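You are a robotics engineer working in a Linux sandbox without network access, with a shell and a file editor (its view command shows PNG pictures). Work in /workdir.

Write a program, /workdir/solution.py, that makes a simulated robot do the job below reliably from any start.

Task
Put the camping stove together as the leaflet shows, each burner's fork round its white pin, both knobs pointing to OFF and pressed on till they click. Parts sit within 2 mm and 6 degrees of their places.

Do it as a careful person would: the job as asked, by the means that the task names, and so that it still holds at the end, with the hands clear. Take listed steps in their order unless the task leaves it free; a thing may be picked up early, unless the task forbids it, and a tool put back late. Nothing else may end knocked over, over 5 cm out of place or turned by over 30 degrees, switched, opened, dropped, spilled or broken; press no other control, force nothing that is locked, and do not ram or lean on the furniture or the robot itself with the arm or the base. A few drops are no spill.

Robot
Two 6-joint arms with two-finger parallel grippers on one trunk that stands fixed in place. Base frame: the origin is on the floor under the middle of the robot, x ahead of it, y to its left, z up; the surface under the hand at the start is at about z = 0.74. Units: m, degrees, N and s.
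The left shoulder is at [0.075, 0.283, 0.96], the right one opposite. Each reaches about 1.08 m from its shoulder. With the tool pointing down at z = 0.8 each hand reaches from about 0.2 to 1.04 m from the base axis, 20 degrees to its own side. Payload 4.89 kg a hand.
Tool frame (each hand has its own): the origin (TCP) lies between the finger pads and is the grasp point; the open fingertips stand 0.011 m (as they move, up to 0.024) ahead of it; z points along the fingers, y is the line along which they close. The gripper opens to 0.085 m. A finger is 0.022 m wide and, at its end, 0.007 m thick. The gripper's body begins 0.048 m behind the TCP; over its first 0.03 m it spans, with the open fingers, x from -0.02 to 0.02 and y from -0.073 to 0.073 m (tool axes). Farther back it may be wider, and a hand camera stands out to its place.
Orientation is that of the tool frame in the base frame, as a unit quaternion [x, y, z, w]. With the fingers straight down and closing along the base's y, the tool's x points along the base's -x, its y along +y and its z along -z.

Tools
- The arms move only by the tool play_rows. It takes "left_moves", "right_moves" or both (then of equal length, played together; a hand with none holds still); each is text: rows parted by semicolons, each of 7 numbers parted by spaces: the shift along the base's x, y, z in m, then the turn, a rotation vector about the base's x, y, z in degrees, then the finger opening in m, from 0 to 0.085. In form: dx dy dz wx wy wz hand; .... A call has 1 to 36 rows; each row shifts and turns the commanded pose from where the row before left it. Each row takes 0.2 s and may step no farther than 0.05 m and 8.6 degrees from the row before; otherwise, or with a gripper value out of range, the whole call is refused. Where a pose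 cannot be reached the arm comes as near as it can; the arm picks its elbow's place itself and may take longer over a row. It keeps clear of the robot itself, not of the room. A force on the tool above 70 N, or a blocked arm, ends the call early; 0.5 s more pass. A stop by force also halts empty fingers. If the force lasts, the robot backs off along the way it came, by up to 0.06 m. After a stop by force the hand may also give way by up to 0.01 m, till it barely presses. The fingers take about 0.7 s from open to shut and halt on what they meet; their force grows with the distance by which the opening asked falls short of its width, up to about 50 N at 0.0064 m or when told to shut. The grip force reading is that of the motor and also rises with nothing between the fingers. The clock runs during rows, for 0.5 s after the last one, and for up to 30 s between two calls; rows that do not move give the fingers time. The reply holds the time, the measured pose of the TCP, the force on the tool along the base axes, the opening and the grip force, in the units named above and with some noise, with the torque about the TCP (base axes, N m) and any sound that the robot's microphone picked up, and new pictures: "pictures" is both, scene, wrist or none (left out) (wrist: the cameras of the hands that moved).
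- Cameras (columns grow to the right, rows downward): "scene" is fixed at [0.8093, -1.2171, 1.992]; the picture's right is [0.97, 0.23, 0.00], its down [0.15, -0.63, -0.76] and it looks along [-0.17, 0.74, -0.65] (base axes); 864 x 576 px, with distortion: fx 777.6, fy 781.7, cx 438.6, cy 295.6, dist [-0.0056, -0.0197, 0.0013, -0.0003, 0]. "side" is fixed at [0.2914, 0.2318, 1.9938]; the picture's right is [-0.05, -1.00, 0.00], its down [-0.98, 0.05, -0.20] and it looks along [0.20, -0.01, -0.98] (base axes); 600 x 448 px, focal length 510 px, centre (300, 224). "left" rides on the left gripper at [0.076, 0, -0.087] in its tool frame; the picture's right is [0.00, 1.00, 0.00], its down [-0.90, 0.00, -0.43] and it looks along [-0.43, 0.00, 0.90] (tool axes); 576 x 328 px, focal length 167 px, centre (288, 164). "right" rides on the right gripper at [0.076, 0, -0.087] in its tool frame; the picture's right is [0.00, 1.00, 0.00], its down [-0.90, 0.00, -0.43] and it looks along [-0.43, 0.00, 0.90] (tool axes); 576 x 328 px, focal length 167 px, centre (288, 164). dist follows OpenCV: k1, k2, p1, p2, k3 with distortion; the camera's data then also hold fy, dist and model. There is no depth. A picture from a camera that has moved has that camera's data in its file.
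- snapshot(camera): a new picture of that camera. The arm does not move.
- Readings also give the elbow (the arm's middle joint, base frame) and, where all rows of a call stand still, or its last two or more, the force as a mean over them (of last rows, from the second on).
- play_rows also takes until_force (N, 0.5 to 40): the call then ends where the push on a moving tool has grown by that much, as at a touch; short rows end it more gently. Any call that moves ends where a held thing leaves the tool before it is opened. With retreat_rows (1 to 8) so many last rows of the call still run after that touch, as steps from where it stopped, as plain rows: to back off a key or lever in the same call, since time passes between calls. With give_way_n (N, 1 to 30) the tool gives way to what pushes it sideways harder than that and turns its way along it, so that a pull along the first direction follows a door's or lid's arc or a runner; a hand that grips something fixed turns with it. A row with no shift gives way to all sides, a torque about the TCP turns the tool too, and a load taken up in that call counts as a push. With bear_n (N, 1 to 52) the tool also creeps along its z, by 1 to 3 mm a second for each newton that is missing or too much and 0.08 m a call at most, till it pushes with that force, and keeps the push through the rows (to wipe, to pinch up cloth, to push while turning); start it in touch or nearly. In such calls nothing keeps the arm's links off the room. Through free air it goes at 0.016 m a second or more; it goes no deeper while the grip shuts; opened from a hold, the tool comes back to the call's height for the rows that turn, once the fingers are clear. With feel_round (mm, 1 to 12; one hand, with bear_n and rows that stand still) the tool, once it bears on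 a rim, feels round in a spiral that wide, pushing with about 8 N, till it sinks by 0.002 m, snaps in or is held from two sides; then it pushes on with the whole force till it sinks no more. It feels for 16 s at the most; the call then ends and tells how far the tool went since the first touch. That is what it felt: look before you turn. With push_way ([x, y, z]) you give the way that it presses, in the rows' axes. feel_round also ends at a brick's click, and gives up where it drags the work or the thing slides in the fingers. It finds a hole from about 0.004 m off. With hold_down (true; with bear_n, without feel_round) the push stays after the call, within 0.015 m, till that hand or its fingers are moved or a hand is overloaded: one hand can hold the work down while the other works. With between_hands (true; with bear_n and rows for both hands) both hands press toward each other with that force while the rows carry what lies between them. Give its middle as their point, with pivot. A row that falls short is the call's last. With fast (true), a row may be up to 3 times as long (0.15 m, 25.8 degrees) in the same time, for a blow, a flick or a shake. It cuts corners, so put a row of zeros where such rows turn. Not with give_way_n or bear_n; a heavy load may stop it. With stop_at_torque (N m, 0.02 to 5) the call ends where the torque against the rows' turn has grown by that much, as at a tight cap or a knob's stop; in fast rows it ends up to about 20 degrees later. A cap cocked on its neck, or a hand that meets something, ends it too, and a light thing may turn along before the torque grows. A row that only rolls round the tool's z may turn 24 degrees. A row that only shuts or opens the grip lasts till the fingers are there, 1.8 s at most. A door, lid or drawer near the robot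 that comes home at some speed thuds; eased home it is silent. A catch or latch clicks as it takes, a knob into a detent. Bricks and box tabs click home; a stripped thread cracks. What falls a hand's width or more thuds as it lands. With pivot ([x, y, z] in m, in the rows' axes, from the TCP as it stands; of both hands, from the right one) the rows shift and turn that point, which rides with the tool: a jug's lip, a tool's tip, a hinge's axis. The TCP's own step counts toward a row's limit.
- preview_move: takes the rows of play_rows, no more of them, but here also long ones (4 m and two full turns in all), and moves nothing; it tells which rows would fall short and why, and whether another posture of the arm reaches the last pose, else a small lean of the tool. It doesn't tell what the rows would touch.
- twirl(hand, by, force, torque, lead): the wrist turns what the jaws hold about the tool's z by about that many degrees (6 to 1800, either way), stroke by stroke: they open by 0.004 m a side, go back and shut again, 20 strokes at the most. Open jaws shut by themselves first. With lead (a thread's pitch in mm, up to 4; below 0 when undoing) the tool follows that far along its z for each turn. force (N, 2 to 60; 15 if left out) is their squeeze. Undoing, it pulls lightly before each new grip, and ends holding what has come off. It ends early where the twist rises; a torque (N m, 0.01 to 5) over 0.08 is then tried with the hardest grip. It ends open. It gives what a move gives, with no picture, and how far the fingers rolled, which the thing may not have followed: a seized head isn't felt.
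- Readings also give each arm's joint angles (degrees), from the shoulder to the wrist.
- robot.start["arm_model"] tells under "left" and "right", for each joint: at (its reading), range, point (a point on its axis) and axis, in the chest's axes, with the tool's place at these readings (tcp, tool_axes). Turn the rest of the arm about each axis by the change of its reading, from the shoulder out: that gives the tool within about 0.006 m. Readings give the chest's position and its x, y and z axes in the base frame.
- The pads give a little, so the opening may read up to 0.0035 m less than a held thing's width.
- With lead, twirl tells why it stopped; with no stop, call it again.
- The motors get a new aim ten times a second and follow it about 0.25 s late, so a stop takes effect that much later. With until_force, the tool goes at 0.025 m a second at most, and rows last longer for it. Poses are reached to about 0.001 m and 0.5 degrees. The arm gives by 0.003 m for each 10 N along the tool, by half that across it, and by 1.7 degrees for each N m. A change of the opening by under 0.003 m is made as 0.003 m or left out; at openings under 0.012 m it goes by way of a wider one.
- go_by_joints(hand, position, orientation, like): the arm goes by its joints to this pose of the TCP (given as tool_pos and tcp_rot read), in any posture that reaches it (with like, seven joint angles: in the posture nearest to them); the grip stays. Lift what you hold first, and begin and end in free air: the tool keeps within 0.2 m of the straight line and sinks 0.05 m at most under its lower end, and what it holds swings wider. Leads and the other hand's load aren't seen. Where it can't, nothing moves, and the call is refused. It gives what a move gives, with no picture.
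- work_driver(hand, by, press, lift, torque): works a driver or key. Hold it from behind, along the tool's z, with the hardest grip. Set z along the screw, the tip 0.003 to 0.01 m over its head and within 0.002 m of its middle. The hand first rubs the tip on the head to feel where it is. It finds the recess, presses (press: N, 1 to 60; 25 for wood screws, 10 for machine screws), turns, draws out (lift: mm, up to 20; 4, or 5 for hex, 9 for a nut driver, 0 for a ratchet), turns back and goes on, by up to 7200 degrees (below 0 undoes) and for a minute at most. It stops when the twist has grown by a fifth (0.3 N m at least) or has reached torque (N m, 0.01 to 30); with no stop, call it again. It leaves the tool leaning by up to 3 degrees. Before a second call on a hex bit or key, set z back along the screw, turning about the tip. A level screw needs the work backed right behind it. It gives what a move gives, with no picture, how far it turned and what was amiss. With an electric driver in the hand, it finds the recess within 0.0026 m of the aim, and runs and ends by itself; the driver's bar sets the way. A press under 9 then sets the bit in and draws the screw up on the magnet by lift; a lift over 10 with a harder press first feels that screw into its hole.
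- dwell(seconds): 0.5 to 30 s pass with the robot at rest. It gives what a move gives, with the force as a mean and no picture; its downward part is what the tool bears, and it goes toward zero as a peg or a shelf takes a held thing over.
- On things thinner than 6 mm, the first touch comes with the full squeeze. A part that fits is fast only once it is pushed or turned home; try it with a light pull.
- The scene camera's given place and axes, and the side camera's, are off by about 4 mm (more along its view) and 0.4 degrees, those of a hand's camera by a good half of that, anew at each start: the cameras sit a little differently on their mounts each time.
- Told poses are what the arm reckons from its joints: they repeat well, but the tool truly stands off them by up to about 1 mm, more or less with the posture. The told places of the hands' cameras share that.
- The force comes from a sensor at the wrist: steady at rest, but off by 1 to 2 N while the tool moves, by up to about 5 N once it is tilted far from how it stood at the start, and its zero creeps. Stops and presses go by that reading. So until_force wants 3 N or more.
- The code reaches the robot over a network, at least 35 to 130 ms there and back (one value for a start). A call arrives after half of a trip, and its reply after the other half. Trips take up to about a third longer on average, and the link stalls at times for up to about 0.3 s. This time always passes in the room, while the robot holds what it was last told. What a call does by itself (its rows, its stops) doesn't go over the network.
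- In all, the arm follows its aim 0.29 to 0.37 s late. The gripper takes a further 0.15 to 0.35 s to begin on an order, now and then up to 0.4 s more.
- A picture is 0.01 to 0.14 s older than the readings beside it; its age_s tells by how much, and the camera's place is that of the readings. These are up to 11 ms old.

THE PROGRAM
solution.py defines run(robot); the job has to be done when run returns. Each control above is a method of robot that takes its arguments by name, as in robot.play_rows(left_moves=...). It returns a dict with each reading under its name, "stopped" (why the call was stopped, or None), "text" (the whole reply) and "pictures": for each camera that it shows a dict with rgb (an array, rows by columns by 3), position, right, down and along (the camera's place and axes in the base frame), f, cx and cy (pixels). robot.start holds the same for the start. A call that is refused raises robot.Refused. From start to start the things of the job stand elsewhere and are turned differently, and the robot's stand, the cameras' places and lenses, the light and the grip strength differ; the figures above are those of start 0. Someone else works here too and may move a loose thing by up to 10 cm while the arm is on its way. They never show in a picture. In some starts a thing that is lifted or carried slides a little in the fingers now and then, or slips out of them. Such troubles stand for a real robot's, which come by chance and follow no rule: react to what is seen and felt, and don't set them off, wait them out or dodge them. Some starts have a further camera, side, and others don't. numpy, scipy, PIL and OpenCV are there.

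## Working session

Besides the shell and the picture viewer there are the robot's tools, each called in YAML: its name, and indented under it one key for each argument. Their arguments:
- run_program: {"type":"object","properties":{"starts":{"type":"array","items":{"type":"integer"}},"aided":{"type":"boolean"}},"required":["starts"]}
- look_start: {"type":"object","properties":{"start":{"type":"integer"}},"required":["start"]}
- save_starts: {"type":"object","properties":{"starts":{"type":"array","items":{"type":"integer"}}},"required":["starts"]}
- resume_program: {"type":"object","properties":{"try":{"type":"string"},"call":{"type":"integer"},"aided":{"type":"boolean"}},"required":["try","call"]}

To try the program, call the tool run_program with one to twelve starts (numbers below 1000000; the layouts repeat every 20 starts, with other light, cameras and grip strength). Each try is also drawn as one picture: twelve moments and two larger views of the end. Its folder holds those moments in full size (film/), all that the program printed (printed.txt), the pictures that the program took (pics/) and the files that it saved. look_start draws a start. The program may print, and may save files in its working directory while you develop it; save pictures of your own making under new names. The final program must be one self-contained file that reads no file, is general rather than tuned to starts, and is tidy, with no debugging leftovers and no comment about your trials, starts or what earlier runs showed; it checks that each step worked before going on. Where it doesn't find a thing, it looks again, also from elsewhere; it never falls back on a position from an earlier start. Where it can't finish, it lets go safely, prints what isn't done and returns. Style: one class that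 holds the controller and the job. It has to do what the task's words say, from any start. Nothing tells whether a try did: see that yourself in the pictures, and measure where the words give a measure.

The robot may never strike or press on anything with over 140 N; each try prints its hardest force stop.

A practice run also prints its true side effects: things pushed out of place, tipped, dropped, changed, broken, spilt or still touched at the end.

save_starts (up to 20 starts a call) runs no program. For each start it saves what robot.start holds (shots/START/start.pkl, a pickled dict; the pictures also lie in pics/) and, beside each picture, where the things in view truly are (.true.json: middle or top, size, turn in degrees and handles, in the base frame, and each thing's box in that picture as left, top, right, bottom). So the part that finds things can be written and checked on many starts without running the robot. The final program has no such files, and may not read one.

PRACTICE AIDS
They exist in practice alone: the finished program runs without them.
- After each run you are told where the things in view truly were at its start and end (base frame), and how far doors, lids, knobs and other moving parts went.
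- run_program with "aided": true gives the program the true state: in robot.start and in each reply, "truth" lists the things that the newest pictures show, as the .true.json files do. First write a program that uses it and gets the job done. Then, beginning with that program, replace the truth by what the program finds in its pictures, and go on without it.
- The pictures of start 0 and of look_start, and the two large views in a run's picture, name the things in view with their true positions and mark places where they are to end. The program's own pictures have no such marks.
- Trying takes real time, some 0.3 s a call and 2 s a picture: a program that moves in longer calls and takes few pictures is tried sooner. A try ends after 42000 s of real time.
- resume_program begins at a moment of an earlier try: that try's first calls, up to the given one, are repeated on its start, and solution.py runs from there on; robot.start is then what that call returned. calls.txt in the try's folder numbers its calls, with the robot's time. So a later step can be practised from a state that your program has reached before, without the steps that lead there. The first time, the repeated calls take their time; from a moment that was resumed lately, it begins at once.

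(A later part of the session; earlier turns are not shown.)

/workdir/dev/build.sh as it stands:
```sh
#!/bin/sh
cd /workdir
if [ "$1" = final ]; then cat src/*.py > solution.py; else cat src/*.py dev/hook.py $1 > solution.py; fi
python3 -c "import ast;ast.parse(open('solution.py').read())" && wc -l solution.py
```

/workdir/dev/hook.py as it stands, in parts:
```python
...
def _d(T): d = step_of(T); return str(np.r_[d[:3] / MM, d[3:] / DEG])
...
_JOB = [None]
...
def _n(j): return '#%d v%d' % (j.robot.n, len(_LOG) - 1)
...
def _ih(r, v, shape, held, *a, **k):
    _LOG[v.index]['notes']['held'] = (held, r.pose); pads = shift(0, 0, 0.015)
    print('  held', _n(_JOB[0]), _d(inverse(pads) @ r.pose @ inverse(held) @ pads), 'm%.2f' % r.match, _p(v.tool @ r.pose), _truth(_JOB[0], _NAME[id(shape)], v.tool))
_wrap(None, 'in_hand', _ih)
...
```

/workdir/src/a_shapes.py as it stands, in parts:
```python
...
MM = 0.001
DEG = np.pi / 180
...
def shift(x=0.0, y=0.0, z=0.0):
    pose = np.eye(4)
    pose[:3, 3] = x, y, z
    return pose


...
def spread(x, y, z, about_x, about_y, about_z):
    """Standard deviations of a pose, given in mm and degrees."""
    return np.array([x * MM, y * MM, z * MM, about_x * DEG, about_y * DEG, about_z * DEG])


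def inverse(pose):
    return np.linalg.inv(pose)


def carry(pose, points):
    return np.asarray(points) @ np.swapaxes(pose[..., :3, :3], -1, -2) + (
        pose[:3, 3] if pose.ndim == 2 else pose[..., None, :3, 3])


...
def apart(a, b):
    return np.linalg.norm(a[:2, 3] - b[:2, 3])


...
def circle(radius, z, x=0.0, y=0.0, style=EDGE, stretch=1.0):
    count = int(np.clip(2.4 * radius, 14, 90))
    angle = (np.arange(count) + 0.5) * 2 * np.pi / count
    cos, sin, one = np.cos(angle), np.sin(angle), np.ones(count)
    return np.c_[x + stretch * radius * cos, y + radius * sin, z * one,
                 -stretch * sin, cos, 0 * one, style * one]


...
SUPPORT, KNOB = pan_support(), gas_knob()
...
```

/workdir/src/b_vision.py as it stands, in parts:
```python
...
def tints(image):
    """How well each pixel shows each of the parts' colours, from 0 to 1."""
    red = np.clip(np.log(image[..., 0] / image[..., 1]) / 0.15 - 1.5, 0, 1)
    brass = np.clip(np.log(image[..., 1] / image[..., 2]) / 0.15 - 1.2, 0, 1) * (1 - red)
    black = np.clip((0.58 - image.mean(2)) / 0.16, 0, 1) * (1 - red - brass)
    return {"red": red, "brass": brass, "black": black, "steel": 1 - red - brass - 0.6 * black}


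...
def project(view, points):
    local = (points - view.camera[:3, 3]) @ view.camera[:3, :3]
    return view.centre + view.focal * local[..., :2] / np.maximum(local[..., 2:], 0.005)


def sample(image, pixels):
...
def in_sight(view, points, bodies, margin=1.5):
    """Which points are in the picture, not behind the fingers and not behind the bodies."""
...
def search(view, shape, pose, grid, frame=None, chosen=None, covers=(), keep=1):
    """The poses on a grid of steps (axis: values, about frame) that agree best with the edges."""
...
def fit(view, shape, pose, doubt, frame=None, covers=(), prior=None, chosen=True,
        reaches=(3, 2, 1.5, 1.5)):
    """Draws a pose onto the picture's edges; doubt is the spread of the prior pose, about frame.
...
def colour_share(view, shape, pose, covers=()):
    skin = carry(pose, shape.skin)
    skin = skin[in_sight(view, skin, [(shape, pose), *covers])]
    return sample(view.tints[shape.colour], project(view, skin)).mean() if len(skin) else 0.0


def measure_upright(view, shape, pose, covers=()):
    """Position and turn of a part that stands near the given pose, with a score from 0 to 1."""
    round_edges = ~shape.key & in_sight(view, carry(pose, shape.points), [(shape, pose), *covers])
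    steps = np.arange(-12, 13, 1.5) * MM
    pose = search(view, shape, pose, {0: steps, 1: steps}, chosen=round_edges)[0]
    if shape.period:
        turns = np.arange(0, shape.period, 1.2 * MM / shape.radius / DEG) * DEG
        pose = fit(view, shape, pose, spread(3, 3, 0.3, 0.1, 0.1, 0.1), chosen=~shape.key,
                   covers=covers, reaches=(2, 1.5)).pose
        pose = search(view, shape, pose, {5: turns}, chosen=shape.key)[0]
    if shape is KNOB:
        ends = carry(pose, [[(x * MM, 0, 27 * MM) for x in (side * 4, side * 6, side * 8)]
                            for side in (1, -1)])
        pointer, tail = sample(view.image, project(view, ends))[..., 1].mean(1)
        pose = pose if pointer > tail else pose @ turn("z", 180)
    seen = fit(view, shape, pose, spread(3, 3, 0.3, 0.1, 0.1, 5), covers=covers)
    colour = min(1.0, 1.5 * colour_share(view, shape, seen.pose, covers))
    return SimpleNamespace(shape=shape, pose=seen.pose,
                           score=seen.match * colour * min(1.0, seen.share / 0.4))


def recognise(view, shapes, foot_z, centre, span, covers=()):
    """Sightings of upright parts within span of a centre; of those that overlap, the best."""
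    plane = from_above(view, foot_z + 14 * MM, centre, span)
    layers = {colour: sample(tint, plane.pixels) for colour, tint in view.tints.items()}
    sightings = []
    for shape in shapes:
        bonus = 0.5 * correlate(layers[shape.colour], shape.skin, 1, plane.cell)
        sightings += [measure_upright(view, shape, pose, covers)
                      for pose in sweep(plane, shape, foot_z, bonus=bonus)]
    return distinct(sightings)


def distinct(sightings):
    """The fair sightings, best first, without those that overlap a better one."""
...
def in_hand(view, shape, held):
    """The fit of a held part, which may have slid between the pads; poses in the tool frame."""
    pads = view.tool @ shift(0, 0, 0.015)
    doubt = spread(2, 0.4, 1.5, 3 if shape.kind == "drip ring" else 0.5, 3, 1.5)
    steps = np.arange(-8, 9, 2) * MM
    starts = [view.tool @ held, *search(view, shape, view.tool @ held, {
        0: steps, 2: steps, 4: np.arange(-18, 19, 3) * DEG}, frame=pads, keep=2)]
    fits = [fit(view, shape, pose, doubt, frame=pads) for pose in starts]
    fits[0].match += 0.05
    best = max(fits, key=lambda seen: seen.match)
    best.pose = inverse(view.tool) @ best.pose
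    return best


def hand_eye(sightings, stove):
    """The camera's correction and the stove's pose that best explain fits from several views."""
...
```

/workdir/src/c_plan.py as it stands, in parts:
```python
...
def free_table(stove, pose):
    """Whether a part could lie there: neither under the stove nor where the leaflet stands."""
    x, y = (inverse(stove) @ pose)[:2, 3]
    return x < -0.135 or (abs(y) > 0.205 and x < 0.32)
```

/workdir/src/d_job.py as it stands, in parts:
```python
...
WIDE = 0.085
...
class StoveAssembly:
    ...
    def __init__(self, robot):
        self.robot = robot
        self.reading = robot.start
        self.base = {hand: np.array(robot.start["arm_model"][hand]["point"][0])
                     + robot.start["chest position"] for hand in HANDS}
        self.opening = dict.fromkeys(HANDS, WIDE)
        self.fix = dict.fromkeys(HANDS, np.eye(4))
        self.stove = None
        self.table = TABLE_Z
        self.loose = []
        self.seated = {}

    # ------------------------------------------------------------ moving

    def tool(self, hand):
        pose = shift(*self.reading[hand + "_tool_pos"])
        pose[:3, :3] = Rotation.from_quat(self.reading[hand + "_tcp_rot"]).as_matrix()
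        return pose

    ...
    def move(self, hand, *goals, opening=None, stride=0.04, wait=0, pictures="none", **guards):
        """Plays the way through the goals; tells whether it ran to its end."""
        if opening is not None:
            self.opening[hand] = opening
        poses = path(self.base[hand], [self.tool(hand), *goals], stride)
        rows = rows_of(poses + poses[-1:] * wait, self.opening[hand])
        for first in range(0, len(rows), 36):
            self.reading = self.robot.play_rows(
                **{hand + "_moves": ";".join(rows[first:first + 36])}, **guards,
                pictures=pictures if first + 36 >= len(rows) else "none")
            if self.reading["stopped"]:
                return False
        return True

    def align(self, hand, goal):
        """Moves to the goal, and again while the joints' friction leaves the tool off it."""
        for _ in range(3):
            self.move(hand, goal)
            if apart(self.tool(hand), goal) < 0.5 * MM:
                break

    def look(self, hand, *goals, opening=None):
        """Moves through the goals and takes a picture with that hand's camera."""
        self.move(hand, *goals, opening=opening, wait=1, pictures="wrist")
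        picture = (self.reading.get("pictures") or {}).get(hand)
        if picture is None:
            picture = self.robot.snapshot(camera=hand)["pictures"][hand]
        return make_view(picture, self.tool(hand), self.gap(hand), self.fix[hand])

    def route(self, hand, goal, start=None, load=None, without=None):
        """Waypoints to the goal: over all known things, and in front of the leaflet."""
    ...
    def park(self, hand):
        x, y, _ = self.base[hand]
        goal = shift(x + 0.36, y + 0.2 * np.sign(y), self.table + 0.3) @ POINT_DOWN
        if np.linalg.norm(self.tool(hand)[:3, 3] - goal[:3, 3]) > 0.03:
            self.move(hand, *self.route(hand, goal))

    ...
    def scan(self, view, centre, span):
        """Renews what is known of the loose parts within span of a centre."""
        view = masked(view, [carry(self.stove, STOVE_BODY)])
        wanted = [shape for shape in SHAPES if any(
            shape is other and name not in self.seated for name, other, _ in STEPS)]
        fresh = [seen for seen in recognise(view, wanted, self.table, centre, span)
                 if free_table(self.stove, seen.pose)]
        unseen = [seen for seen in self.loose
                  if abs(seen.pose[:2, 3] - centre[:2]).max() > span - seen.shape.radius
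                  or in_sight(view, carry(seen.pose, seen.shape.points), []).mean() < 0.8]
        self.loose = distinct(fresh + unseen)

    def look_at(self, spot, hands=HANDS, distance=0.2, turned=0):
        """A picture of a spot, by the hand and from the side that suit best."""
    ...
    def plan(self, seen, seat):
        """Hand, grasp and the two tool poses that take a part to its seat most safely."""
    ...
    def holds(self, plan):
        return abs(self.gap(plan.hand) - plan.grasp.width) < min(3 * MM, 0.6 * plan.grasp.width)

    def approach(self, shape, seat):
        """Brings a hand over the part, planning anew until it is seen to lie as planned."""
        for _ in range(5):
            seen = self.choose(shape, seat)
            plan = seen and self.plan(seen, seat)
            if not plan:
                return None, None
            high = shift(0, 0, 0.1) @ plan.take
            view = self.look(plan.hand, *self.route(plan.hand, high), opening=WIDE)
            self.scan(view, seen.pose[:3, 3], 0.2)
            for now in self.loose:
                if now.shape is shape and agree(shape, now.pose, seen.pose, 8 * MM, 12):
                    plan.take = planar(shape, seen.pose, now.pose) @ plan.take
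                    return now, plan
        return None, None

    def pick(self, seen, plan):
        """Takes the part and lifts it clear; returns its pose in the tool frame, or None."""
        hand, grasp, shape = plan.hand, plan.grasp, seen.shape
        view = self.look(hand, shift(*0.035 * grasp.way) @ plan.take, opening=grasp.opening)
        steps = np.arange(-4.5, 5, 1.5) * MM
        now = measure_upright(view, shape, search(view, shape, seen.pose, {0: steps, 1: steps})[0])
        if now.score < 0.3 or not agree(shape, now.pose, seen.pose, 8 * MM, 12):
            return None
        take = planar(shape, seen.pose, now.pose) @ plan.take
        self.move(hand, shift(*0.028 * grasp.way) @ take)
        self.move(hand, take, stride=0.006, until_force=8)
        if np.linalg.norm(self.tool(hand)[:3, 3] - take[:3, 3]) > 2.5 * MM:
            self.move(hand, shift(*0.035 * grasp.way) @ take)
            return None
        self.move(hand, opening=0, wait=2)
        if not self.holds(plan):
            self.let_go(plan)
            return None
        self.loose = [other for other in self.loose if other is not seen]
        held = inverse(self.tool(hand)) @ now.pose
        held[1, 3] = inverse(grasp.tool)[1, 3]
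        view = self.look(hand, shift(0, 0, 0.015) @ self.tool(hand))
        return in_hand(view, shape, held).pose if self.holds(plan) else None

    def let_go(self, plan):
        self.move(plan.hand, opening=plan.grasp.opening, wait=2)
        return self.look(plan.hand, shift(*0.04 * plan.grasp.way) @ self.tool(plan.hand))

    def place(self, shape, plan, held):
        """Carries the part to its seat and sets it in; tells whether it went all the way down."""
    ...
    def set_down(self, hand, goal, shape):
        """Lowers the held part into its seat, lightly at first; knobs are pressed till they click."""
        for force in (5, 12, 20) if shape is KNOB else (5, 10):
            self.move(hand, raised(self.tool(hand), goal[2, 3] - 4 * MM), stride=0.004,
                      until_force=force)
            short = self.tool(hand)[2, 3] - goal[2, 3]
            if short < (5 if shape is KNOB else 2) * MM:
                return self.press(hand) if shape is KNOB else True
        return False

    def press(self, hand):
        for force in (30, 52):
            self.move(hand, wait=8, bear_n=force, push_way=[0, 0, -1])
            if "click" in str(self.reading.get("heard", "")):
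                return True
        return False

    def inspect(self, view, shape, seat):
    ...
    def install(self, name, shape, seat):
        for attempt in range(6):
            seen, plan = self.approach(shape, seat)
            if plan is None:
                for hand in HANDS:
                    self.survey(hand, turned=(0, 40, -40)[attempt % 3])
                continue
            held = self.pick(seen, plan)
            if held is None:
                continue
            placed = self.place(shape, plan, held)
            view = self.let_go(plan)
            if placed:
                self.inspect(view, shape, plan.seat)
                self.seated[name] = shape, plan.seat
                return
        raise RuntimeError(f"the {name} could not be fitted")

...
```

View /workdir/m.png

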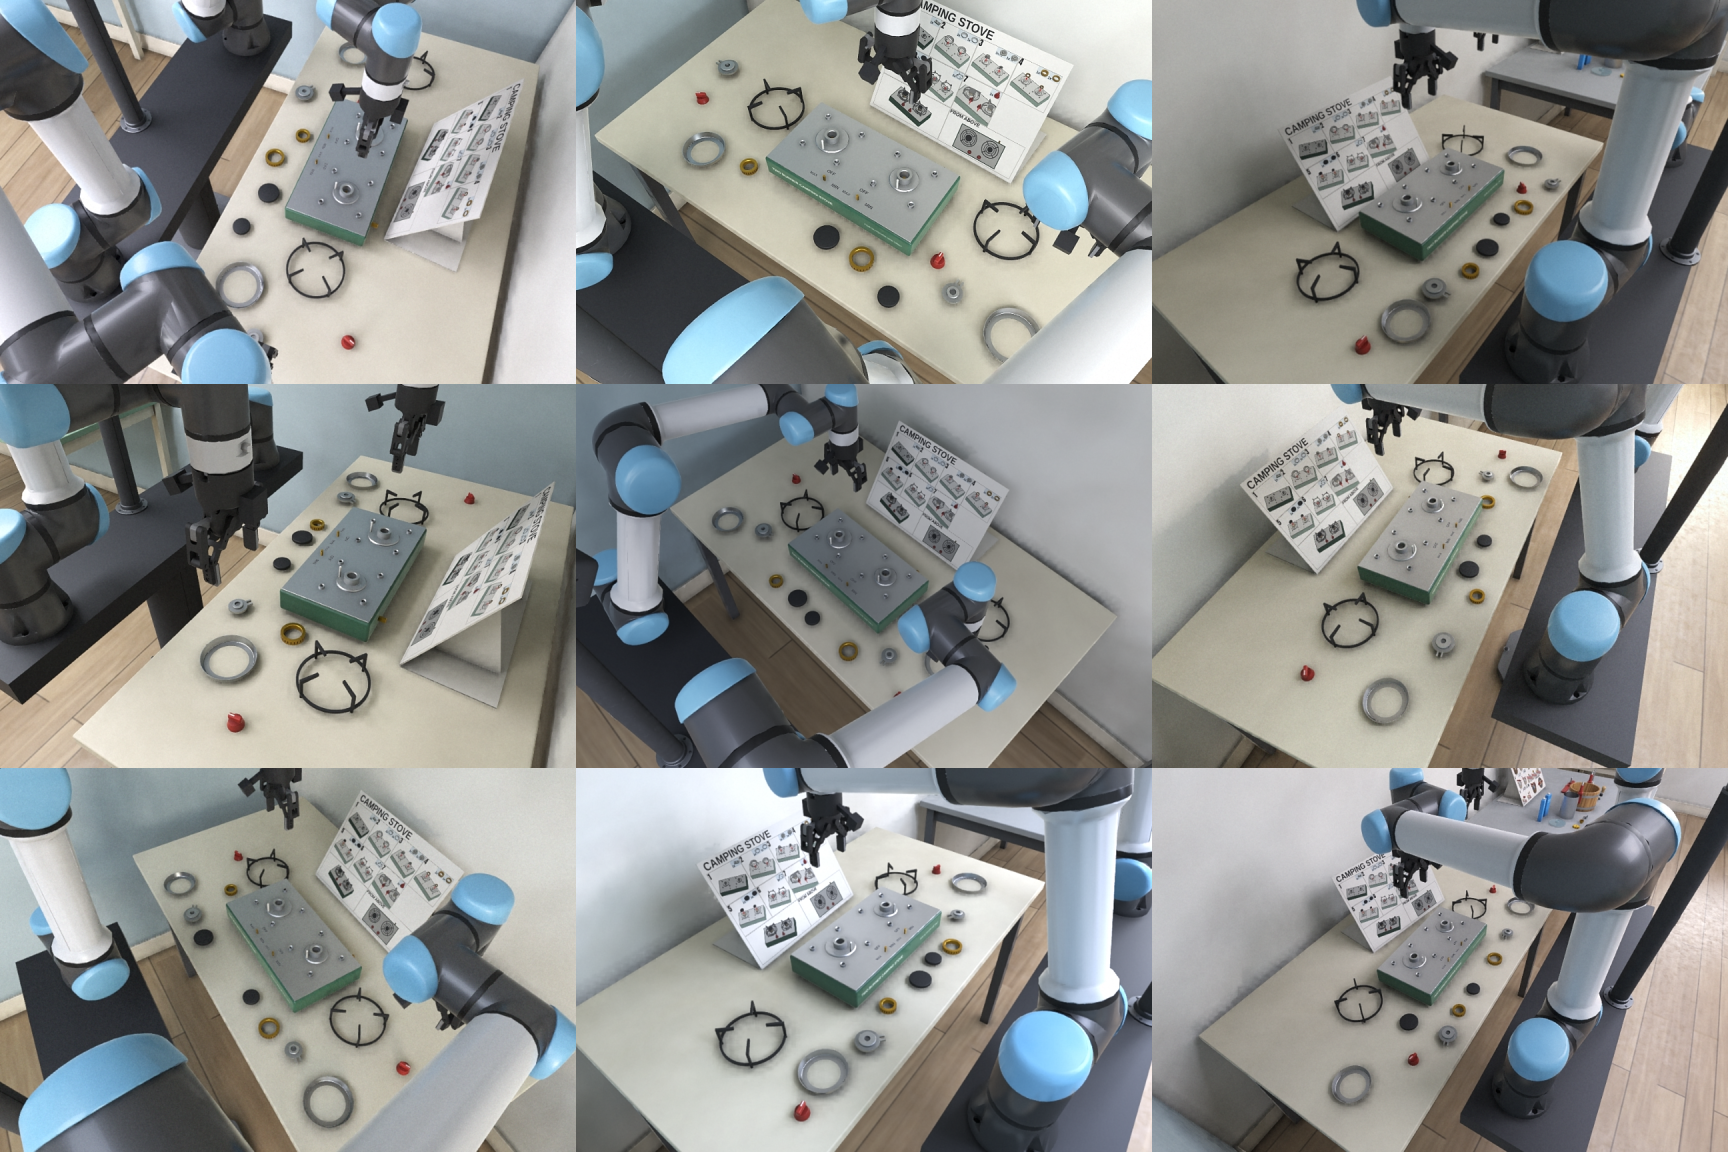

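```bash
cd /workdir; python3 - <<'E'
import re
def sub(path,a,b):
    s=open(path).read(); assert s.count(a)==1,(a,s.count(a)); open(path,'w').write(s.replace(a,b))
V='src/b_vision.py'; J='src/d_job.py'; P='src/c_plan.py'
sub(V,'''def recognise(view, shapes, foot_z, centre, span, covers=()):
    """Sightings of upright parts within span of a centre; of those that overlap, the best."""''','''def recognise(view, shapes, foot_z, centre, span, covers=()):
    """Sightings of upright parts within span of a centre; of those that overlap, the best."""''')
sub(V,'''    colour = min(1.0, 1.5 * colour_share(view, shape, seen.pose, covers))
    return SimpleNamespace(shape=shape, pose=seen.pose,
                           score=seen.match * colour * min(1.0, seen.share / 0.4))
''','''    return sighting(view, shape, seen, covers)


def sighting(view, shape, seen, covers=()):
    """A fit, scored from 0 to 1 by its edges, its colour and a light ground round it."""
    ground = carry(shift(*seen.pose[:3, 3]), circle(shape.radius / MM + 8, 0)[:, :3] * MM)
    ground = ground[in_sight(view, ground, [(shape, seen.pose), *covers])]
    dark = sample(view.tints["black"], project(view, ground)).mean() if len(ground) else 0.0
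    factors = 1.5 * colour_share(view, shape, seen.pose, covers), seen.share / 0.4, 1.5 * (1 - dark)
    return SimpleNamespace(shape=shape, pose=seen.pose,
                           score=seen.match * np.minimum(factors, 1).prod())
''')
sub(V,'''    starts = [view.tool @ held, *search(view, shape, view.tool @ held, {
        0: steps, 2: steps, 4: np.arange(-18, 19, 3) * DEG}, frame=pads, keep=2)]
    fits = [fit(view, shape, pose, doubt, frame=pads) for pose in starts]
    fits[0].match += 0.05
    best = max(fits, key=lambda seen: seen.match)
    best.pose = inverse(view.tool) @ best.pose
    return best
''','''    starts = [view.tool @ held, *search(view, shape, view.tool @ held, {
        0: steps, 2: steps, 4: np.arange(-18, 19, 3) * DEG}, frame=pads, keep=2)]
    slid = max((fit(view, shape, pose, doubt, frame=pads) for pose in starts),
               key=lambda seen: seen.match)
    still = fit(view, shape, view.tool @ held, spread(0.15, 0.15, 0.15, 0.15, 0.15, 0.15), frame=pads)
    best = slid if slid.match > still.match + 0.08 else still
    best.pose = inverse(view.tool) @ best.pose if best is slid else held
    best.both = still.match, slid.match, inverse(view.tool) @ slid.pose
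    return best
''')
sub(P,"return x < -0.135 or (abs(y) > 0.205 and x < 0.32)","return -0.4 < x < 0.34 and abs(y) < 0.7 and (x < -0.135 or abs(y) > 0.205)")
sub(J,'''        self.seated = {}
''','''        self.seated = {}
        self.heard = ""
''')
sub(J,'''            if self.reading["stopped"]:
                return False
        return True
''','''            self.heard += str(self.reading.get("heard") or "")
            if self.reading["stopped"]:
                return False
        return True
''')
sub(J,'''            self.move(hand, goal)
            if apart(self.tool(hand), goal) < 0.5 * MM:
''','''            if not self.move(hand, goal, until_force=10) or apart(self.tool(hand), goal) < 0.5 * MM:
''')
sub(J,"y + 0.2 * np.sign(y)","y + 0.15 * np.sign(y)")
sub(J,'''        fresh = [seen for seen in recognise(view, wanted, self.table, centre, span)
                 if free_table(self.stove, seen.pose)]
        unseen = [seen for seen in self.loose
                  if abs(seen.pose[:2, 3] - centre[:2]).max() > span - seen.shape.radius
                  or in_sight(view, carry(seen.pose, seen.shape.points), []).mean() < 0.8]
        self.loose = distinct(fresh + unseen)
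''','''        sightings = [seen for seen in recognise(view, wanted, self.table, centre, span)
                     if free_table(self.stove, seen.pose)]
        for seen in self.loose:
            in_view = (abs(seen.pose[:2, 3] - centre[:2]).max() < span - seen.shape.radius
                       and in_sight(view, carry(seen.pose, seen.shape.points), []).mean() > 0.8)
            sightings.append(measure_upright(view, seen.shape, seen.pose) if in_view else seen)
        self.loose = distinct(sightings)
''')
sub(J,'''            high = shift(0, 0, 0.1) @ plan.take
            view = self.look(plan.hand, *self.route(plan.hand, high), opening=WIDE)
            self.scan(view, seen.pose[:3, 3], 0.2)
''','''            spot = seen.pose[:3, 3]
            self.scan(self.look_at(spot, (plan.hand,), 0.1 + shape.height), spot, 0.2)
''')
sub(J,'''        view = self.look(hand, shift(*0.035 * grasp.way) @ plan.take, opening=grasp.opening)
''','''        hover = shift(*0.035 * grasp.way) @ plan.take
        view = self.look(hand, *self.route(hand, hover), opening=grasp.opening)
''')
sub(J,'''        for force in (5, 12, 20) if shape is KNOB else (5, 10):
''','''        self.heard = ""
        for force in (5, 12, 20) if shape is KNOB else (5, 10):
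''')
sub(J,'''        for force in (30, 52):
            self.move(hand, wait=8, bear_n=force, push_way=[0, 0, -1])
            if "click" in str(self.reading.get("heard", "")):
                return True
        return False
''','''        for force in (30, 52, 52, None):
            clicked = "snap" in self.heard or "click" in self.heard
            if clicked or not force:
                return clicked
            self.move(hand, wait=8, bear_n=force, push_way=[0, 0, -1])

    def put_back(self, seen, plan):
        """Sets the held part down where it was taken."""
        hand = plan.hand
        load = carry(inverse(plan.grasp.tool), seen.shape.points)
        self.move(hand, *self.route(hand, shift(0, 0, 0.02) @ plan.take, load=load))
        self.move(hand, shift(0, 0, -3 * MM) @ plan.take, stride=0.005, until_force=5)
        self.loose.append(seen)
''')
sub(J,'''            placed = self.place(shape, plan, held)
            view = self.let_go(plan)
''','''            placed = self.place(shape, plan, held)
            if not placed and self.holds(plan):
                self.put_back(seen, plan)
            view = self.let_go(plan)
''')
H='dev/hook.py'
sub(H,"""print('  held', _n(_JOB[0]), _d(inverse(pads) @ r.pose @ inverse(held) @ pads), 'm%.2f' % r.match,""","""print('  held', _n(_JOB[0]), _d(inverse(pads) @ r.both[2] @ inverse(held) @ pads), 'm%.2f/%.2f' % r.both[:2], 'SLID' * (r.pose is not held),""")
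E
dev/build.sh; python3 dev/t11.py 006 | head -40
```

```text
1210 solution.py
yaw 006_start0 6 gas knob 135 0.4 [0.2  0.18]
yaw 006_start0 19 gas knob 10 0.57 [ 0.16 -0.1 ]
yaw 006_start0 21 gas knob 12 0.51 [ 0.08 -0.17]
yaw 006_start0 44 gas knob 140 0.44 [ 0.07 -0.12]
yaw 006_start0 80 gas knob 10 0.57 [ 0.16 -0.1 ]
yaw 006_start0 83 gas knob 12 0.56 [0.04 0.11]
58 0.6803152396761137
flame ring 15 [0.69 0.71 0.78 0.84 0.87] [0.09 0.61 0.96 1.58 1.71] [0. 0. 0. 0. 0.]
burner top 14 [0.73 0.75 0.81 0.93 0.95] [0.14 0.29 1.54 2.3  2.62] [0. 0. 0. 0. 0.]
gas knob 32 [0.4  0.49 0.62 0.75 0.76] [0.19 0.43 1.07 1.85 2.14] [  0.12   0.31   3.18  12.13 140.4 ]
drip ring 7 [0.67 0.67 0.68 0.69 0.69] [0.59 0.68 1.38 1.65 1.74] [0. 0. 0. 0. 0.]
pan support 7 [0.54 0.54 0.65 0.68 0.7 ] [0.29 0.34 0.51 1.93 2.  ] [0.06 0.15 0.38 0.39 0.4 ]
burner base 10 [0.53 0.54 0.58 0.64 0.65] [0.63 0.64 0.99 1.93 1.94] [0.28 0.33 0.46 0.67 0.74]
0.44 006_start0 v123 small burner top [-0.31 -0.34] ('gas knob', 0.435)
0.42 006_start0 v76 small burner top [-0.31 -0.2 ] ('gas knob', 0.191)
0.37 006_start0 v19 small burner base [0.06 0.47] ('large burner base', 0.006)
0.34 006_start0 v120 small burner top [-0.3  0.2] ('gas knob', 0.103)
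0.33 006_start0 v124 small burner top [ 0.16 -0.65] ('gas knob', 0.87)
0.32 006_start0 v7 small burner base [0.06 0.47] ('large burner base', 0.007)
0.31 006_start0 v84 small burner top [ 0.02 -0.66] ('gas knob', 0.414)
0.31 006_start0 v23 small burner base [ 0.28 -0.38] ('pan support', 0.08)
0.31 006_start0 v117 small burner top [-0.31 -0.33] ('gas knob', 0.425)
0.31 006_start0 v111 small burner top [-0.31 -0.33] ('gas knob', 0.427)
0.30 006_start0 v16 small burner top [ 0.02 -0.66] ('large drip ring', 0.304)
0.30 006_start0 v112 small burner top [ 0.02 -0.66] ('gas knob', 0.814)
12
miss 006_start0 107 gas knob [-0.07 -0.  ]
miss 006_start0 110 gas knob [-0.07  0.2 ]
miss 006_start0 113 gas knob [-0.07 -0.  ]
miss 006_start0 116 gas knob [-0.07  0.2 ]
miss 006_start0 119 gas knob [-0.07 -0.  ]
miss 006_start0 122 gas knob [-0.07  0.2 ]
```

run_program:
  starts: [1,11,12,15]
  aided: true

```text
start 1: the program ran to its end; ended at 610 s after 243 calls; force stops 0; side effects: none; picture: runs/007_start1/film.png
truly, at the start (base frame, m): large drip ring middle [0.381, -0.306, 0.747], turned -91.0 degrees; large burner base middle [0.303, 0.324, 0.751], turned 153.0 degrees; large flame ring middle [0.311, 0.068, 0.746], turned 111.0 degrees; large burner top middle [0.342, -0.045, 0.747], turned 15.0 degrees; pan support middle [0.586, 0.533, 0.766], turned -64.0 degrees; small drip ring middle [0.388, 0.546, 0.747], turned -43.0 degrees; small burner base middle [0.46, -0.407, 0.751], turned -82.0 degrees; small flame ring middle [0.355, 0.17, 0.746], turned -57.0 degrees; small burner top middle [0.317, -0.162, 0.747], turned 129.0 degrees; pan support middle [0.536, -0.198, 0.766], turned 2.0 degrees; gas knob middle [0.476, 0.355, 0.753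], turned 167.0 degrees; gas knob middle [0.667, -0.329, 0.753], turned -110.0 degrees; camping stove middle [0.527, 0.1, 0.791], turned -90.0 degrees; leaflet middle [0.78, 0.149, 0.873], turned -94.0 degrees
truly, at the end (base frame, m): large drip ring middle [0.54, 0.201, 0.817], turned -92.0 degrees; large burner base middle [0.534, 0.2, 0.829], turned -90.0 degrees; large flame ring middle [0.54, 0.2, 0.841], turned 111.0 degrees; large burner top middle [0.539, 0.201, 0.849], turned 17.0 degrees; pan support middle [0.602, 0.452, 0.766], turned -79.0 degrees; small drip ring middle [0.54, 0.001, 0.817], turned -43.0 degrees; small burner base middle [0.535, 0.0, 0.829], turned -89.0 degrees; small flame ring middle [0.541, -0.001, 0.841], turned -49.0 degrees; small burner top middle [0.542, -0.001, 0.849], turned 132.0 degrees; pan support middle [0.538, -0.199, 0.766], turned 3.0 degrees; gas knob middle [0.476, 0.355, 0.753], turned 167.0 degrees; gas knob middle [0.667, -0.329, 0.753], turned -110.0 degrees
97, 0.882] y-88.0 t1 z0.854
  follow #218 v104 (540.6 99.7 809.3 y0.1 t0.0)
  held #219 v105 [-0.4 -0.1  0.5  0.1 -0.3 -0. ] m0.76/0.76  (541.2 197.0 833.2 y-43.3 t0.2)  TRUE [0.54, 0.197, 0.858] y-88.0 t1 z0.83
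  follow #219 v105 (540.7 99.9 809.9 y-0.2 t0.0)
  held #220 v106 [-0.7  0.   0.8  0.2 -0.4  0.1] m0.74/0.76  (540.6 198.3 829.0 y-43.3 t0.6)  TRUE [0.54, 0.198, 0.854] y-88.0 t1 z0.826
  follow #220 v106 (540.4 99.4 809.9 y-0.2 t0.0)
  held #221 v107 [-0.4 -0.2  0.4  0.2 -0.4  0. ] m0.76/0.77  (541.5 198.4 827.1 y-43.3 t0.6)  TRUE [0.54, 0.199, 0.852] y-88.0 t1 z0.824
  follow #221 v107 (540.4 99.6 810.0 y-0.2 t0.0)
  held #222 v108 [-0.7 -0.1  0.8  0.2 -0.4  0. ] m0.74/0.76  (541.9 197.8 825.8 y-43.3 t0.6)  TRUE [0.541, 0.198, 0.851] y-88.0 t1 z0.823
  follow #222 v108 (540.4 99.4 809.9 y-0.2 t0.0)
  place #222 v108 False gap 4.8 (510.2 163.3 888.2 y-133.4 t0.6)
  plan #227 v109 right cost 2.5 take (573.0 -230.6 802.8 y-42.1 t0.0) put yaw -45
  scan #228 v110 knob 0.74 (667 -330 y-22); support 0.69 (539 -200 y48)
  close #229 v111 (538.9 -200.6 740.9 y48.0 t0.1) score 0.71  TRUE [0.539, -0.2, 0.766] y3.0 t0 z0.74
  held #233 v112 [-0.4  0.   0.7 -0.   0.3  0. ] m0.73/0.75  (538.8 -200.9 756.1 y48.0 t0.1)  TRUE [0.539, -0.2, 0.782] y3.0 t0 z0.755
  pick #233 v112 True gap 4.8
  held #234 v113 [-462.  -255.4  892.5  165.2   70.7   -2.9] m0.42/0.74 SLID (540.7 193.4 854.5 y-43.6 t1.6)  TRUE [0.541, 0.195, 0.88] y-88.0 t2 z0.851
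  follow #234 v113 (540.6 100.1 810.1 y-0.1 t0.0)
  held #235 v114 [ 0.1 -0.2 -0.1  0.1 -0.1 -0. ] m0.75/0.75  (542.1 196.5 833.8 y-43.6 t0.5)  TRUE [0.542, 0.197, 0.86] y-89.0 t1 z0.832
  follow #235 v114 (540.5 99.9 809.8 y-0.2 t0.0)
  held #236 v115 [ 0.3  0.1 -0.  -0.  -0.   0.1] m0.75/0.75  (541.8 197.4 827.5 y-43.5 t0.3)  TRUE [0.541, 0.198, 0.853] y-89.0 t0 z0.826
  follow #236 v115 (540.8 99.6 810.1 y-0.2 t0.0)
  held #237 v116 [-0.   0.2  0.2  0.  -0.1 -0. ] m0.74/0.75  (541.7 198.0 826.1 y-43.6 t0.3)  TRUE [0.541, 0.198, 0.852] y-89.0 t0 z0.825
  follow #237 v116 (540.3 100.0 809.7 y-0.2 t0.0)
  held #238 v117 [ 0.1 -0.  -0.1  0.  -0.1  0.1] m0.75/0.75  (541.4 198.4 824.1 y-43.5 t0.3)  TRUE [0.541, 0.199, 0.85] y-89.0 t0 z0.823
  follow #238 v117 (540.4 99.8 809.9 y-0.2 t0.0)
  place #238 v117 False gap 4.8 (509.3 164.2 887.0 y-133.6 t1.2)
Stopped: the large pan support could not be fitted
Not done: large pan support, small pan support, left gas knob, right gas knob
calls 243 pictures 118 time 610.2 real 741 cpu 41

start 11: the program ran to its end; ended at 560 s after 224 calls; force stops 0; side effects: none; picture: runs/007_start11/film.png
truly, at the start (base frame, m): large drip ring middle [0.609, -0.323, 0.747], turned -109.0 degrees; large burner base middle [0.606, 0.516, 0.751], turned -95.0 degrees; large flame ring middle [0.604, 0.012, 0.746], turned 170.0 degrees; large burner top middle [0.609, 0.398, 0.747], turned -57.0 degrees; pan support middle [0.885, 0.486, 0.766], turned 64.0 degrees; small drip ring middle [0.646, 0.632, 0.747], turned -172.0 degrees; small burner base middle [0.676, -0.447, 0.751], turned 17.0 degrees; small flame ring middle [0.569, 0.31, 0.746], turned 8.0 degrees; small burner top middle [0.567, 0.13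, 0.747], turned -28.0 degrees; pan support middle [0.787, -0.213, 0.766], turned -91.0 degrees; gas knob middle [0.743, 0.494, 0.753], turned -37.0 degrees; gas knob middle [0.898, -0.243, 0.753], turned 20.0 degrees; camping stove middle [0.777, 0.1, 0.791], turned -90.0 degrees
truly, at the end (base frame, m): large drip ring middle [0.789, 0.201, 0.817], turned -95.0 degrees; large burner base middle [0.784, 0.2, 0.829], turned -90.0 degrees; large flame ring middle [0.79, 0.2, 0.841], turned 167.0 degrees; large burner top middle [0.791, 0.2, 0.849], turned -56.0 degrees; pan support middle [0.79, 0.2, 0.836], turned -90.0 degrees; small drip ring middle [0.789, 0.002, 0.817], turned -158.0 degrees; small burner base middle [0.784, 0.001, 0.829], turned -91.0 degrees; small flame ring middle [0.79, 0.001, 0.841], turned 8.0 degrees; small burner top middle [0.791, 0.002, 0.849], turned -28.0 degrees; pan support middle [0.789, 0.001, 0.836], turned 90.0 degrees; gas knob middle [0.688, 0.145, 0.825], turned -90.0 degrees; gas knob middle [0.688, 0.055, 0.825], turned -90.0 degrees

  follow #185 v86 (787.8 100.3 809.9 y0.2 t0.0)
   #189 ["left joints allow a turn about the tool's z of: [180.0, -160.0]"] [([0.6833, 0.145, 0.8567], [-5.0, 3.1, 30.9])]
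   #190 heard snap
   #190 ["left joints allow a turn about the tool's z of: [180.0, -160.0]", 'heard: snap'] [([0.6848, 0.145, 0.8518], [-6.0, 5.8, 51.0])]
  down #190 v86 True [ 3.4  0.2 -3.3] [-6.0, 5.8, 51.0]
  place #190 v86 True gap 8.7 (684.8 145.0 851.8 y0.2 t6.9)
  follow #192 v87 (788.0 100.4 810.0 y0.2 t0.0)
  inspect #192 v87 [ 0.6 -0.1  0.9  0.1  0.9  0.2]  TRUE [0.688, 0.145, 0.825] y-90.0 t0 z0.811
== right gas knob #192 v87 t=492
  plan #194 v87 right cost 3.9 take (895.4 -239.9 783.1 y122.7 t10.0) put yaw 0
  scan #195 v88 knob 0.67 (898 -243 y114)
  close #196 v89 (897.6 -242.5 740.8 y110.5 t0.0) score 0.71  TRUE [0.898, -0.243, 0.753] y20.0 t0 z0.74
  held #200 v90 [-2.7  0.2  2.  -0.   4.2 -0.3] m0.71/0.74  (897.6 -242.4 755.3 y110.5 t0.0)  TRUE [0.898, -0.243, 0.768] y21.0 t0 z0.755
  pick #200 v90 True gap 8.7
  held #201 v91 [-2.6  0.   1.8  0.2  5.7 -0.3] m0.69/0.74  (686.1 55.4 839.0 y0.1 t0.3)  TRUE [0.685, 0.055, 0.852] y-90.0 t0 z0.838
  follow #201 v91 (789.1 100.2 811.1 y-0.0 t0.0)
  down #207 v91 False [ 0.8  0.  12.1] [2.5, -1.4, -0.1]
  held #208 v92 [530.  -55.6 951.7  -1.1 175.6   0.1] m0.62/0.76 SLID (685.4 55.0 830.0 y0.6 t5.9)  TRUE [0.685, 0.055, 0.845] y-90.0 t0 z0.831
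  follow #208 v92 (789.0 100.2 811.5 y-0.0 t0.0)
  held #209 v93 [-0.4 -0.1  0.2  0.1  0.   0.2] m0.73/0.75  (686.3 55.3 832.3 y-0.1 t0.2)  TRUE [0.685, 0.055, 0.847] y-90.0 t6 z0.832
  follow #209 v93 (789.0 100.0 811.2 y-0.1 t0.0)
  down #214 v93 False [0.9 0.3 8.4] [0.7, -0.4, -0.8]
  held #215 v94 [615.3 -65.8 899.8   1.3 175.6  -0.1] m0.64/0.75 SLID (686.5 55.1 833.0 y-0.5 t0.6)  TRUE [0.685, 0.055, 0.848] y-91.0 t5 z0.833
  follow #215 v94 (789.0 100.1 811.3 y0.0 t0.0)
   #220 ["right joints allow a turn about the tool's z of: [140.0, -200.0]"] [([0.689, 0.0549, 0.8579], [-1.6, -3.1, 31.1])]
   #221 heard snap
   #221 ["right joints allow a turn about the tool's z of: [140.0, -200.0]", 'heard: snap'] [([0.6905, 0.0548, 0.8529], [-2.4, -6.3, 51.2])]
  down #221 v94 True [ 3.5 -0.2 -4.3] [-2.4, -6.3, 51.2]
  place #221 v94 True gap 8.7 (690.5 54.8 852.9 y-0.1 t3.3)
  follow #223 v95 (789.2 100.2 811.1 y-0.1 t0.0)
  inspect #223 v95 [ 0.6 -0.1  1.  -0.5  0.6  0.4]  TRUE [0.688, 0.055, 0.825] y-90.0 t0 z0.811
The stove is assembled.
calls 224 pictures 95 time 559.8 real 762 cpu 33

start 12: the program ran to its end; ended at 527 s after 225 calls; force stops 0; side effects: none; picture: runs/007_start12/film.png
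truly, at the start (base frame, m): large drip ring middle [0.325, -0.324, 0.747], turned -68.0 degrees; large burner base middle [0.33, 0.377, 0.751], turned 131.0 degrees; large flame ring middle [0.266, -0.072, 0.746], turned 112.0 degrees; large burner top middle [0.267, 0.166, 0.747], turned -49.0 degrees; pan support middle [0.629, 0.469, 0.766], turned 119.0 degrees; small drip ring middle [0.332, 0.565, 0.747], turned 143.0 degrees; small burner base middle [0.351, -0.152, 0.751], turned 163.0 degrees; small flame ring middle [0.303, 0.272, 0.746], turned 100.0 degrees; small burner top middle [0.247, 0.051, 0.747], turned 85.0 degrees; pan support middle [0.59, -0.288, 0.766], turned 13.0 degrees; gas knob middle [0.43, 0.371, 0.753], turned 174.0 degrees; gas knob middle [0.312, -0.43, 0.753], turned 92.0 degrees; camping stove middle [0.477, 0.1, 0.791], turned -90.0 degrees; leaflet middle [0.758, 0.12, 0.873], turned -93.0 degrees
truly, at the end (base frame, m): large drip ring middle [0.489, 0.2, 0.817], turned -83.0 degrees; large burner base middle [0.483, 0.2, 0.829], turned -89.0 degrees; large flame ring middle [0.49, 0.2, 0.841], turned 113.0 degrees; large burner top middle [0.49, 0.2, 0.849], turned -47.0 degrees; pan support middle [0.49, 0.2, 0.836], turned 0.0 degrees; small drip ring middle [0.491, 0.0, 0.817], turned 143.0 degrees; small burner base middle [0.483, 0.0, 0.829], turned -90.0 degrees; small flame ring middle [0.49, 0.001, 0.841], turned 100.0 degrees; small burner top middle [0.49, 0.0, 0.849], turned 86.0 degrees; pan support middle [0.49, 0.0, 0.836], turned -90.0 degrees; gas knob middle [0.388, 0.145, 0.825], turned -89.0 degrees; gas knob middle [0.388, 0.055, 0.825], turned -90.0 degrees
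431.4 371.7 780.7 y-109.5 t0.0) put yaw 0
  scan #193 v75 knob 0.73 (430 370 y-96)
  plan #194 v75 left cost 0.9 take (430.0 370.0 780.8 y-95.9 t0.0) put yaw 0
  scan #195 v76 knob 0.70 (430 370 y-95)
  close #196 v77 (430.2 370.0 739.7 y-96.0 t0.0) score 0.77  TRUE [0.43, 0.371, 0.753] y174.0 t0 z0.74
  held #200 v78 [-0.7 -0.3  0.   0.1  2.7  0.2] m0.70/0.75  (429.5 370.0 754.5 y-96.0 t0.0)  TRUE [0.43, 0.371, 0.768] y174.0 t0 z0.755
  pick #200 v78 True gap 8.8
  held #201 v79 [ 389.2 -146.1  849.3   -0.7 -176.2    0.4] m0.28/0.74 SLID (387.3 144.6 838.5 y-0.3 t3.9)  TRUE [0.388, 0.145, 0.853] y-90.0 t0 z0.84
  follow #201 v79 (488.8 100.2 809.9 y0.3 t0.0)
  held #202 v80 [-0.6  0.1 -0.   0.   1.8 -0.3] m0.74/0.76  (386.1 144.7 830.7 y0.2 t0.2)  TRUE [0.386, 0.145, 0.846] y-90.0 t4 z0.831
  follow #202 v80 (488.7 100.1 809.7 y0.3 t0.0)
   #206 heard snap
   #206 ["left joints allow a turn about the tool's z of: [190.0, -150.0]", 'heard: snap'] [([0.3868, 0.1449, 0.8518], [-4.9, 3.5, 28.5])]
  down #206 v80 True [ 1.8 -0.3 -0.9] [-4.9, 3.5, 28.5]
  place #206 v80 True gap 8.8 (386.8 144.9 851.8 y0.6 t4.2)
  follow #208 v81 (488.6 100.0 809.9 y0.3 t0.0)
  inspect #208 v81 [ 0.7 -0.1  0.5  0.1  0.5  0.6]  TRUE [0.388, 0.145, 0.825] y-89.0 t0 z0.811
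== right gas knob #208 v81 t=483
  plan #210 v81 right cost 4.6 take (321.3 -431.2 782.3 y-0.4 t20.0) put yaw -180
  scan #211 v82 knob 0.69 (312 -430 y-178)
  close #212 v83 (312.5 -429.9 739.6 y-178.5 t0.0) score 0.77  TRUE [0.312, -0.43, 0.753] y92.0 t0 z0.74
  held #216 v84 [ 3.2 -0.2 -2.5  0.  -3.3 -0.2] m0.75/0.79  (312.7 -429.3 754.8 y-178.5 t0.0)  TRUE [0.312, -0.429, 0.768] y92.0 t0 z0.755
  pick #216 v84 True gap 8.8
  held #217 v85 [ 2.9 -0.1 -2.4 -0.  -3.3 -0.4] m0.75/0.82  (387.2 53.6 837.5 y0.5 t0.2)  TRUE [0.387, 0.054, 0.851] y-89.0 t0 z0.838
  follow #217 v85 (490.3 100.3 810.1 y0.1 t0.0)
   #221 ["right joints allow a turn about the tool's z of: [300.0, -40.0]"] [([0.3792, 0.0559, 0.8551], [-4.5, -5.4, 29.3])]
   #222 heard snap
   #222 ["right joints allow a turn about the tool's z of: [300.0, -40.0]", 'heard: snap'] [([0.379, 0.0556, 0.854], [-9.1, -9.3, 51.0])]
  down #222 v85 True [-0.9  0.4  0.1] [-9.1, -9.3, 51.0]
  place #222 v85 True gap 8.8 (379.0 55.6 854.0 y179.8 t21.1)
  follow #224 v86 (490.0 100.4 809.9 y0.1 t0.0)
  inspect #224 v86 [-0.3  0.1 -0.9 -0.6 -0.6 -0.6]  TRUE [0.388, 0.055, 0.825] y-90.0 t0 z0.811
The stove is assembled.
calls 225 pictures 86 time 526.5 real 687 cpu 29

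start 15: the program ran to its end; ended at 570 s after 254 calls; force stops 0; side effects: none; picture: runs/007_start15/film.png
truly, at the start (base frame, m): large drip ring middle [0.357, -0.327, 0.747], turned -91.0 degrees; large burner base middle [0.36, 0.411, 0.751], turned 168.0 degrees; large flame ring middle [0.309, 0.058, 0.746], turned -154.0 degrees; large burner top middle [0.266, 0.229, 0.747], turned -75.0 degrees; pan support middle [0.566, 0.472, 0.766], turned -4.0 degrees; small drip ring middle [0.31, 0.6, 0.747], turned -58.0 degrees; small burner base middle [0.279, -0.039, 0.751], turned -113.0 degrees; small flame ring middle [0.265, 0.359, 0.746], turned -95.0 degrees; small burner top middle [0.272, 0.148, 0.747], turned 77.0 degrees; pan support middle [0.545, -0.195, 0.766], turned 124.0 degrees; gas knob middle [0.442, 0.679, 0.753], turned -119.0 degrees; gas knob middle [0.588, -0.395, 0.753], turned -121.0 degrees; camping stove middle [0.477, 0.15, 0.791], turned -90.0 degrees; leaflet middle [0.777, 0.096, 0.873], turned -95.0 degrees
truly, at the end (base frame, m): large drip ring middle [0.491, 0.249, 0.817], turned -110.0 degrees; large burner base middle [0.484, 0.25, 0.829], turned -90.0 degrees; large flame ring middle [0.489, 0.25, 0.841], turned -155.0 degrees; large burner top middle [0.49, 0.25, 0.849], turned -89.0 degrees; pan support middle [0.489, 0.25, 0.836], turned -90.0 degrees; small drip ring middle [0.49, 0.051, 0.817], turned -59.0 degrees; small burner base middle [0.485, 0.051, 0.829], turned -91.0 degrees; small flame ring middle [0.492, 0.051, 0.841], turned -97.0 degrees; small burner top middle [0.492, 0.051, 0.849], turned 73.0 degrees; pan support middle [0.49, 0.051, 0.836], turned 0.0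 degrees; gas knob middle [0.388, 0.195, 0.825], turned -89.0 degrees; gas knob middle [0.388, 0.105, 0.825], turned -90.0 degrees
2 t0.0)
  inspect #219 v81 [-0.6 -0.1 -0.3  0.1 -0.2  0.3]  TRUE [0.49, 0.051, 0.836] y0.0 t0 z0.81
== left gas knob #219 v81 t=488
  plan #221 v81 left cost 0.2 take (441.0 678.5 779.8 y-30.0 t0.0) put yaw 0
  scan #222 v82 knob 0.73 (442 679 y-29)
  close #223 v83 (441.7 679.1 739.8 y-29.7 t0.0) score 0.70  TRUE [0.442, 0.679, 0.753] y-119.0 t0 z0.74
  held #227 v84 [  50.  -810.8  764.1  -45.4 -168.8   -2. ] m0.60/0.69 SLID (441.8 679.1 753.3 y-30.1 t5.3)  TRUE [0.442, 0.679, 0.768] y-120.0 t0 z0.755
  pick #227 v84 True gap 8.8
  held #228 v85 [-3.2  0.   6.   0.   2.7 -0.1] m0.70/0.74  (387.6 194.0 839.2 y0.1 t0.1)  TRUE [0.386, 0.195, 0.854] y-89.0 t5 z0.839
  follow #228 v85 (488.8 150.0 809.8 y0.2 t0.0)
   #234 ["left joints allow a turn about the tool's z of: [190.0, -150.0]"] [([0.3846, 0.1948, 0.8538], [-4.9, 3.0, 28.2])]
   #235 heard snap
   #235 ["left joints allow a turn about the tool's z of: [190.0, -150.0]", 'heard: snap'] [([0.3852, 0.1947, 0.8515], [-7.5, 4.6, 50.9])]
  down #235 v85 True [ 2.6 -0.3 -1.4] [-7.5, 4.6, 50.9]
  place #235 v85 True gap 8.8 (385.2 194.7 851.5 y1.1 t6.1)
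  follow #237 v86 (488.6 149.9 809.6 y0.2 t0.0)
  inspect #237 v86 [ 0.9  0.   0.4  0.  -0.2  1.3]  TRUE [0.388, 0.195, 0.825] y-89.0 t0 z0.811
== right gas knob #237 v86 t=527
  plan #239 v86 right cost 0.1 take (588.8 -396.0 780.9 y-19.6 t0.0) put yaw 0
  scan #240 v87 knob 0.67 (588 -395 y-29)
  close #241 v88 (588.3 -395.7 739.7 y-30.6 t0.0) score 0.69  TRUE [0.588, -0.395, 0.753] y-121.0 t0 z0.74
  held #245 v89 [-5.7  0.1  6.1  0.   8.  -0.3] m0.57/0.64  (587.8 -394.9 754.5 y-30.6 t0.2)  TRUE [0.588, -0.395, 0.768] y-121.0 t0 z0.755
  pick #245 v89 True gap 8.8
  held #246 v90 [-3.8 -0.1  3.5  0.1  6.4 -0.1] m0.68/0.70  (386.9 103.9 837.8 y-0.0 t0.1)  TRUE [0.386, 0.104, 0.852] y-90.0 t0 z0.838
  follow #246 v90 (489.1 150.4 810.5 y0.0 t0.0)
   #250 ["right joints allow a turn about the tool's z of: [130.0, -220.0]"] [([0.3883, 0.1057, 0.8536], [-4.4, -6.3, 29.9])]
   #251 heard snap
   #251 ["right joints allow a turn about the tool's z of: [130.0, -220.0]", 'heard: snap'] [([0.3887, 0.1053, 0.8514], [-8.7, -10.8, 50.0])]
  down #251 v90 True [ 1.4  0.1 -1.5] [-8.7, -10.8, 50.0]
  place #251 v90 True gap 8.8 (388.7 105.3 851.4 y-0.2 t0.9)
  follow #253 v91 (489.0 150.2 810.5 y0.1 t0.0)
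  inspect #253 v91 [ 0.9 -0.1  0.3  0.2  0.2  0.7]  TRUE [0.388, 0.105, 0.825] y-90.0 t0 z0.811
The stove is assembled.
calls 254 pictures 91 time 570.5 real 762 cpu 34
```

```bash
ls /workdir/runs
```

```text
002_start0
003_start0
004_start0
005_start0
006_start0
007_start1
007_start11
007_start12
007_start15
```

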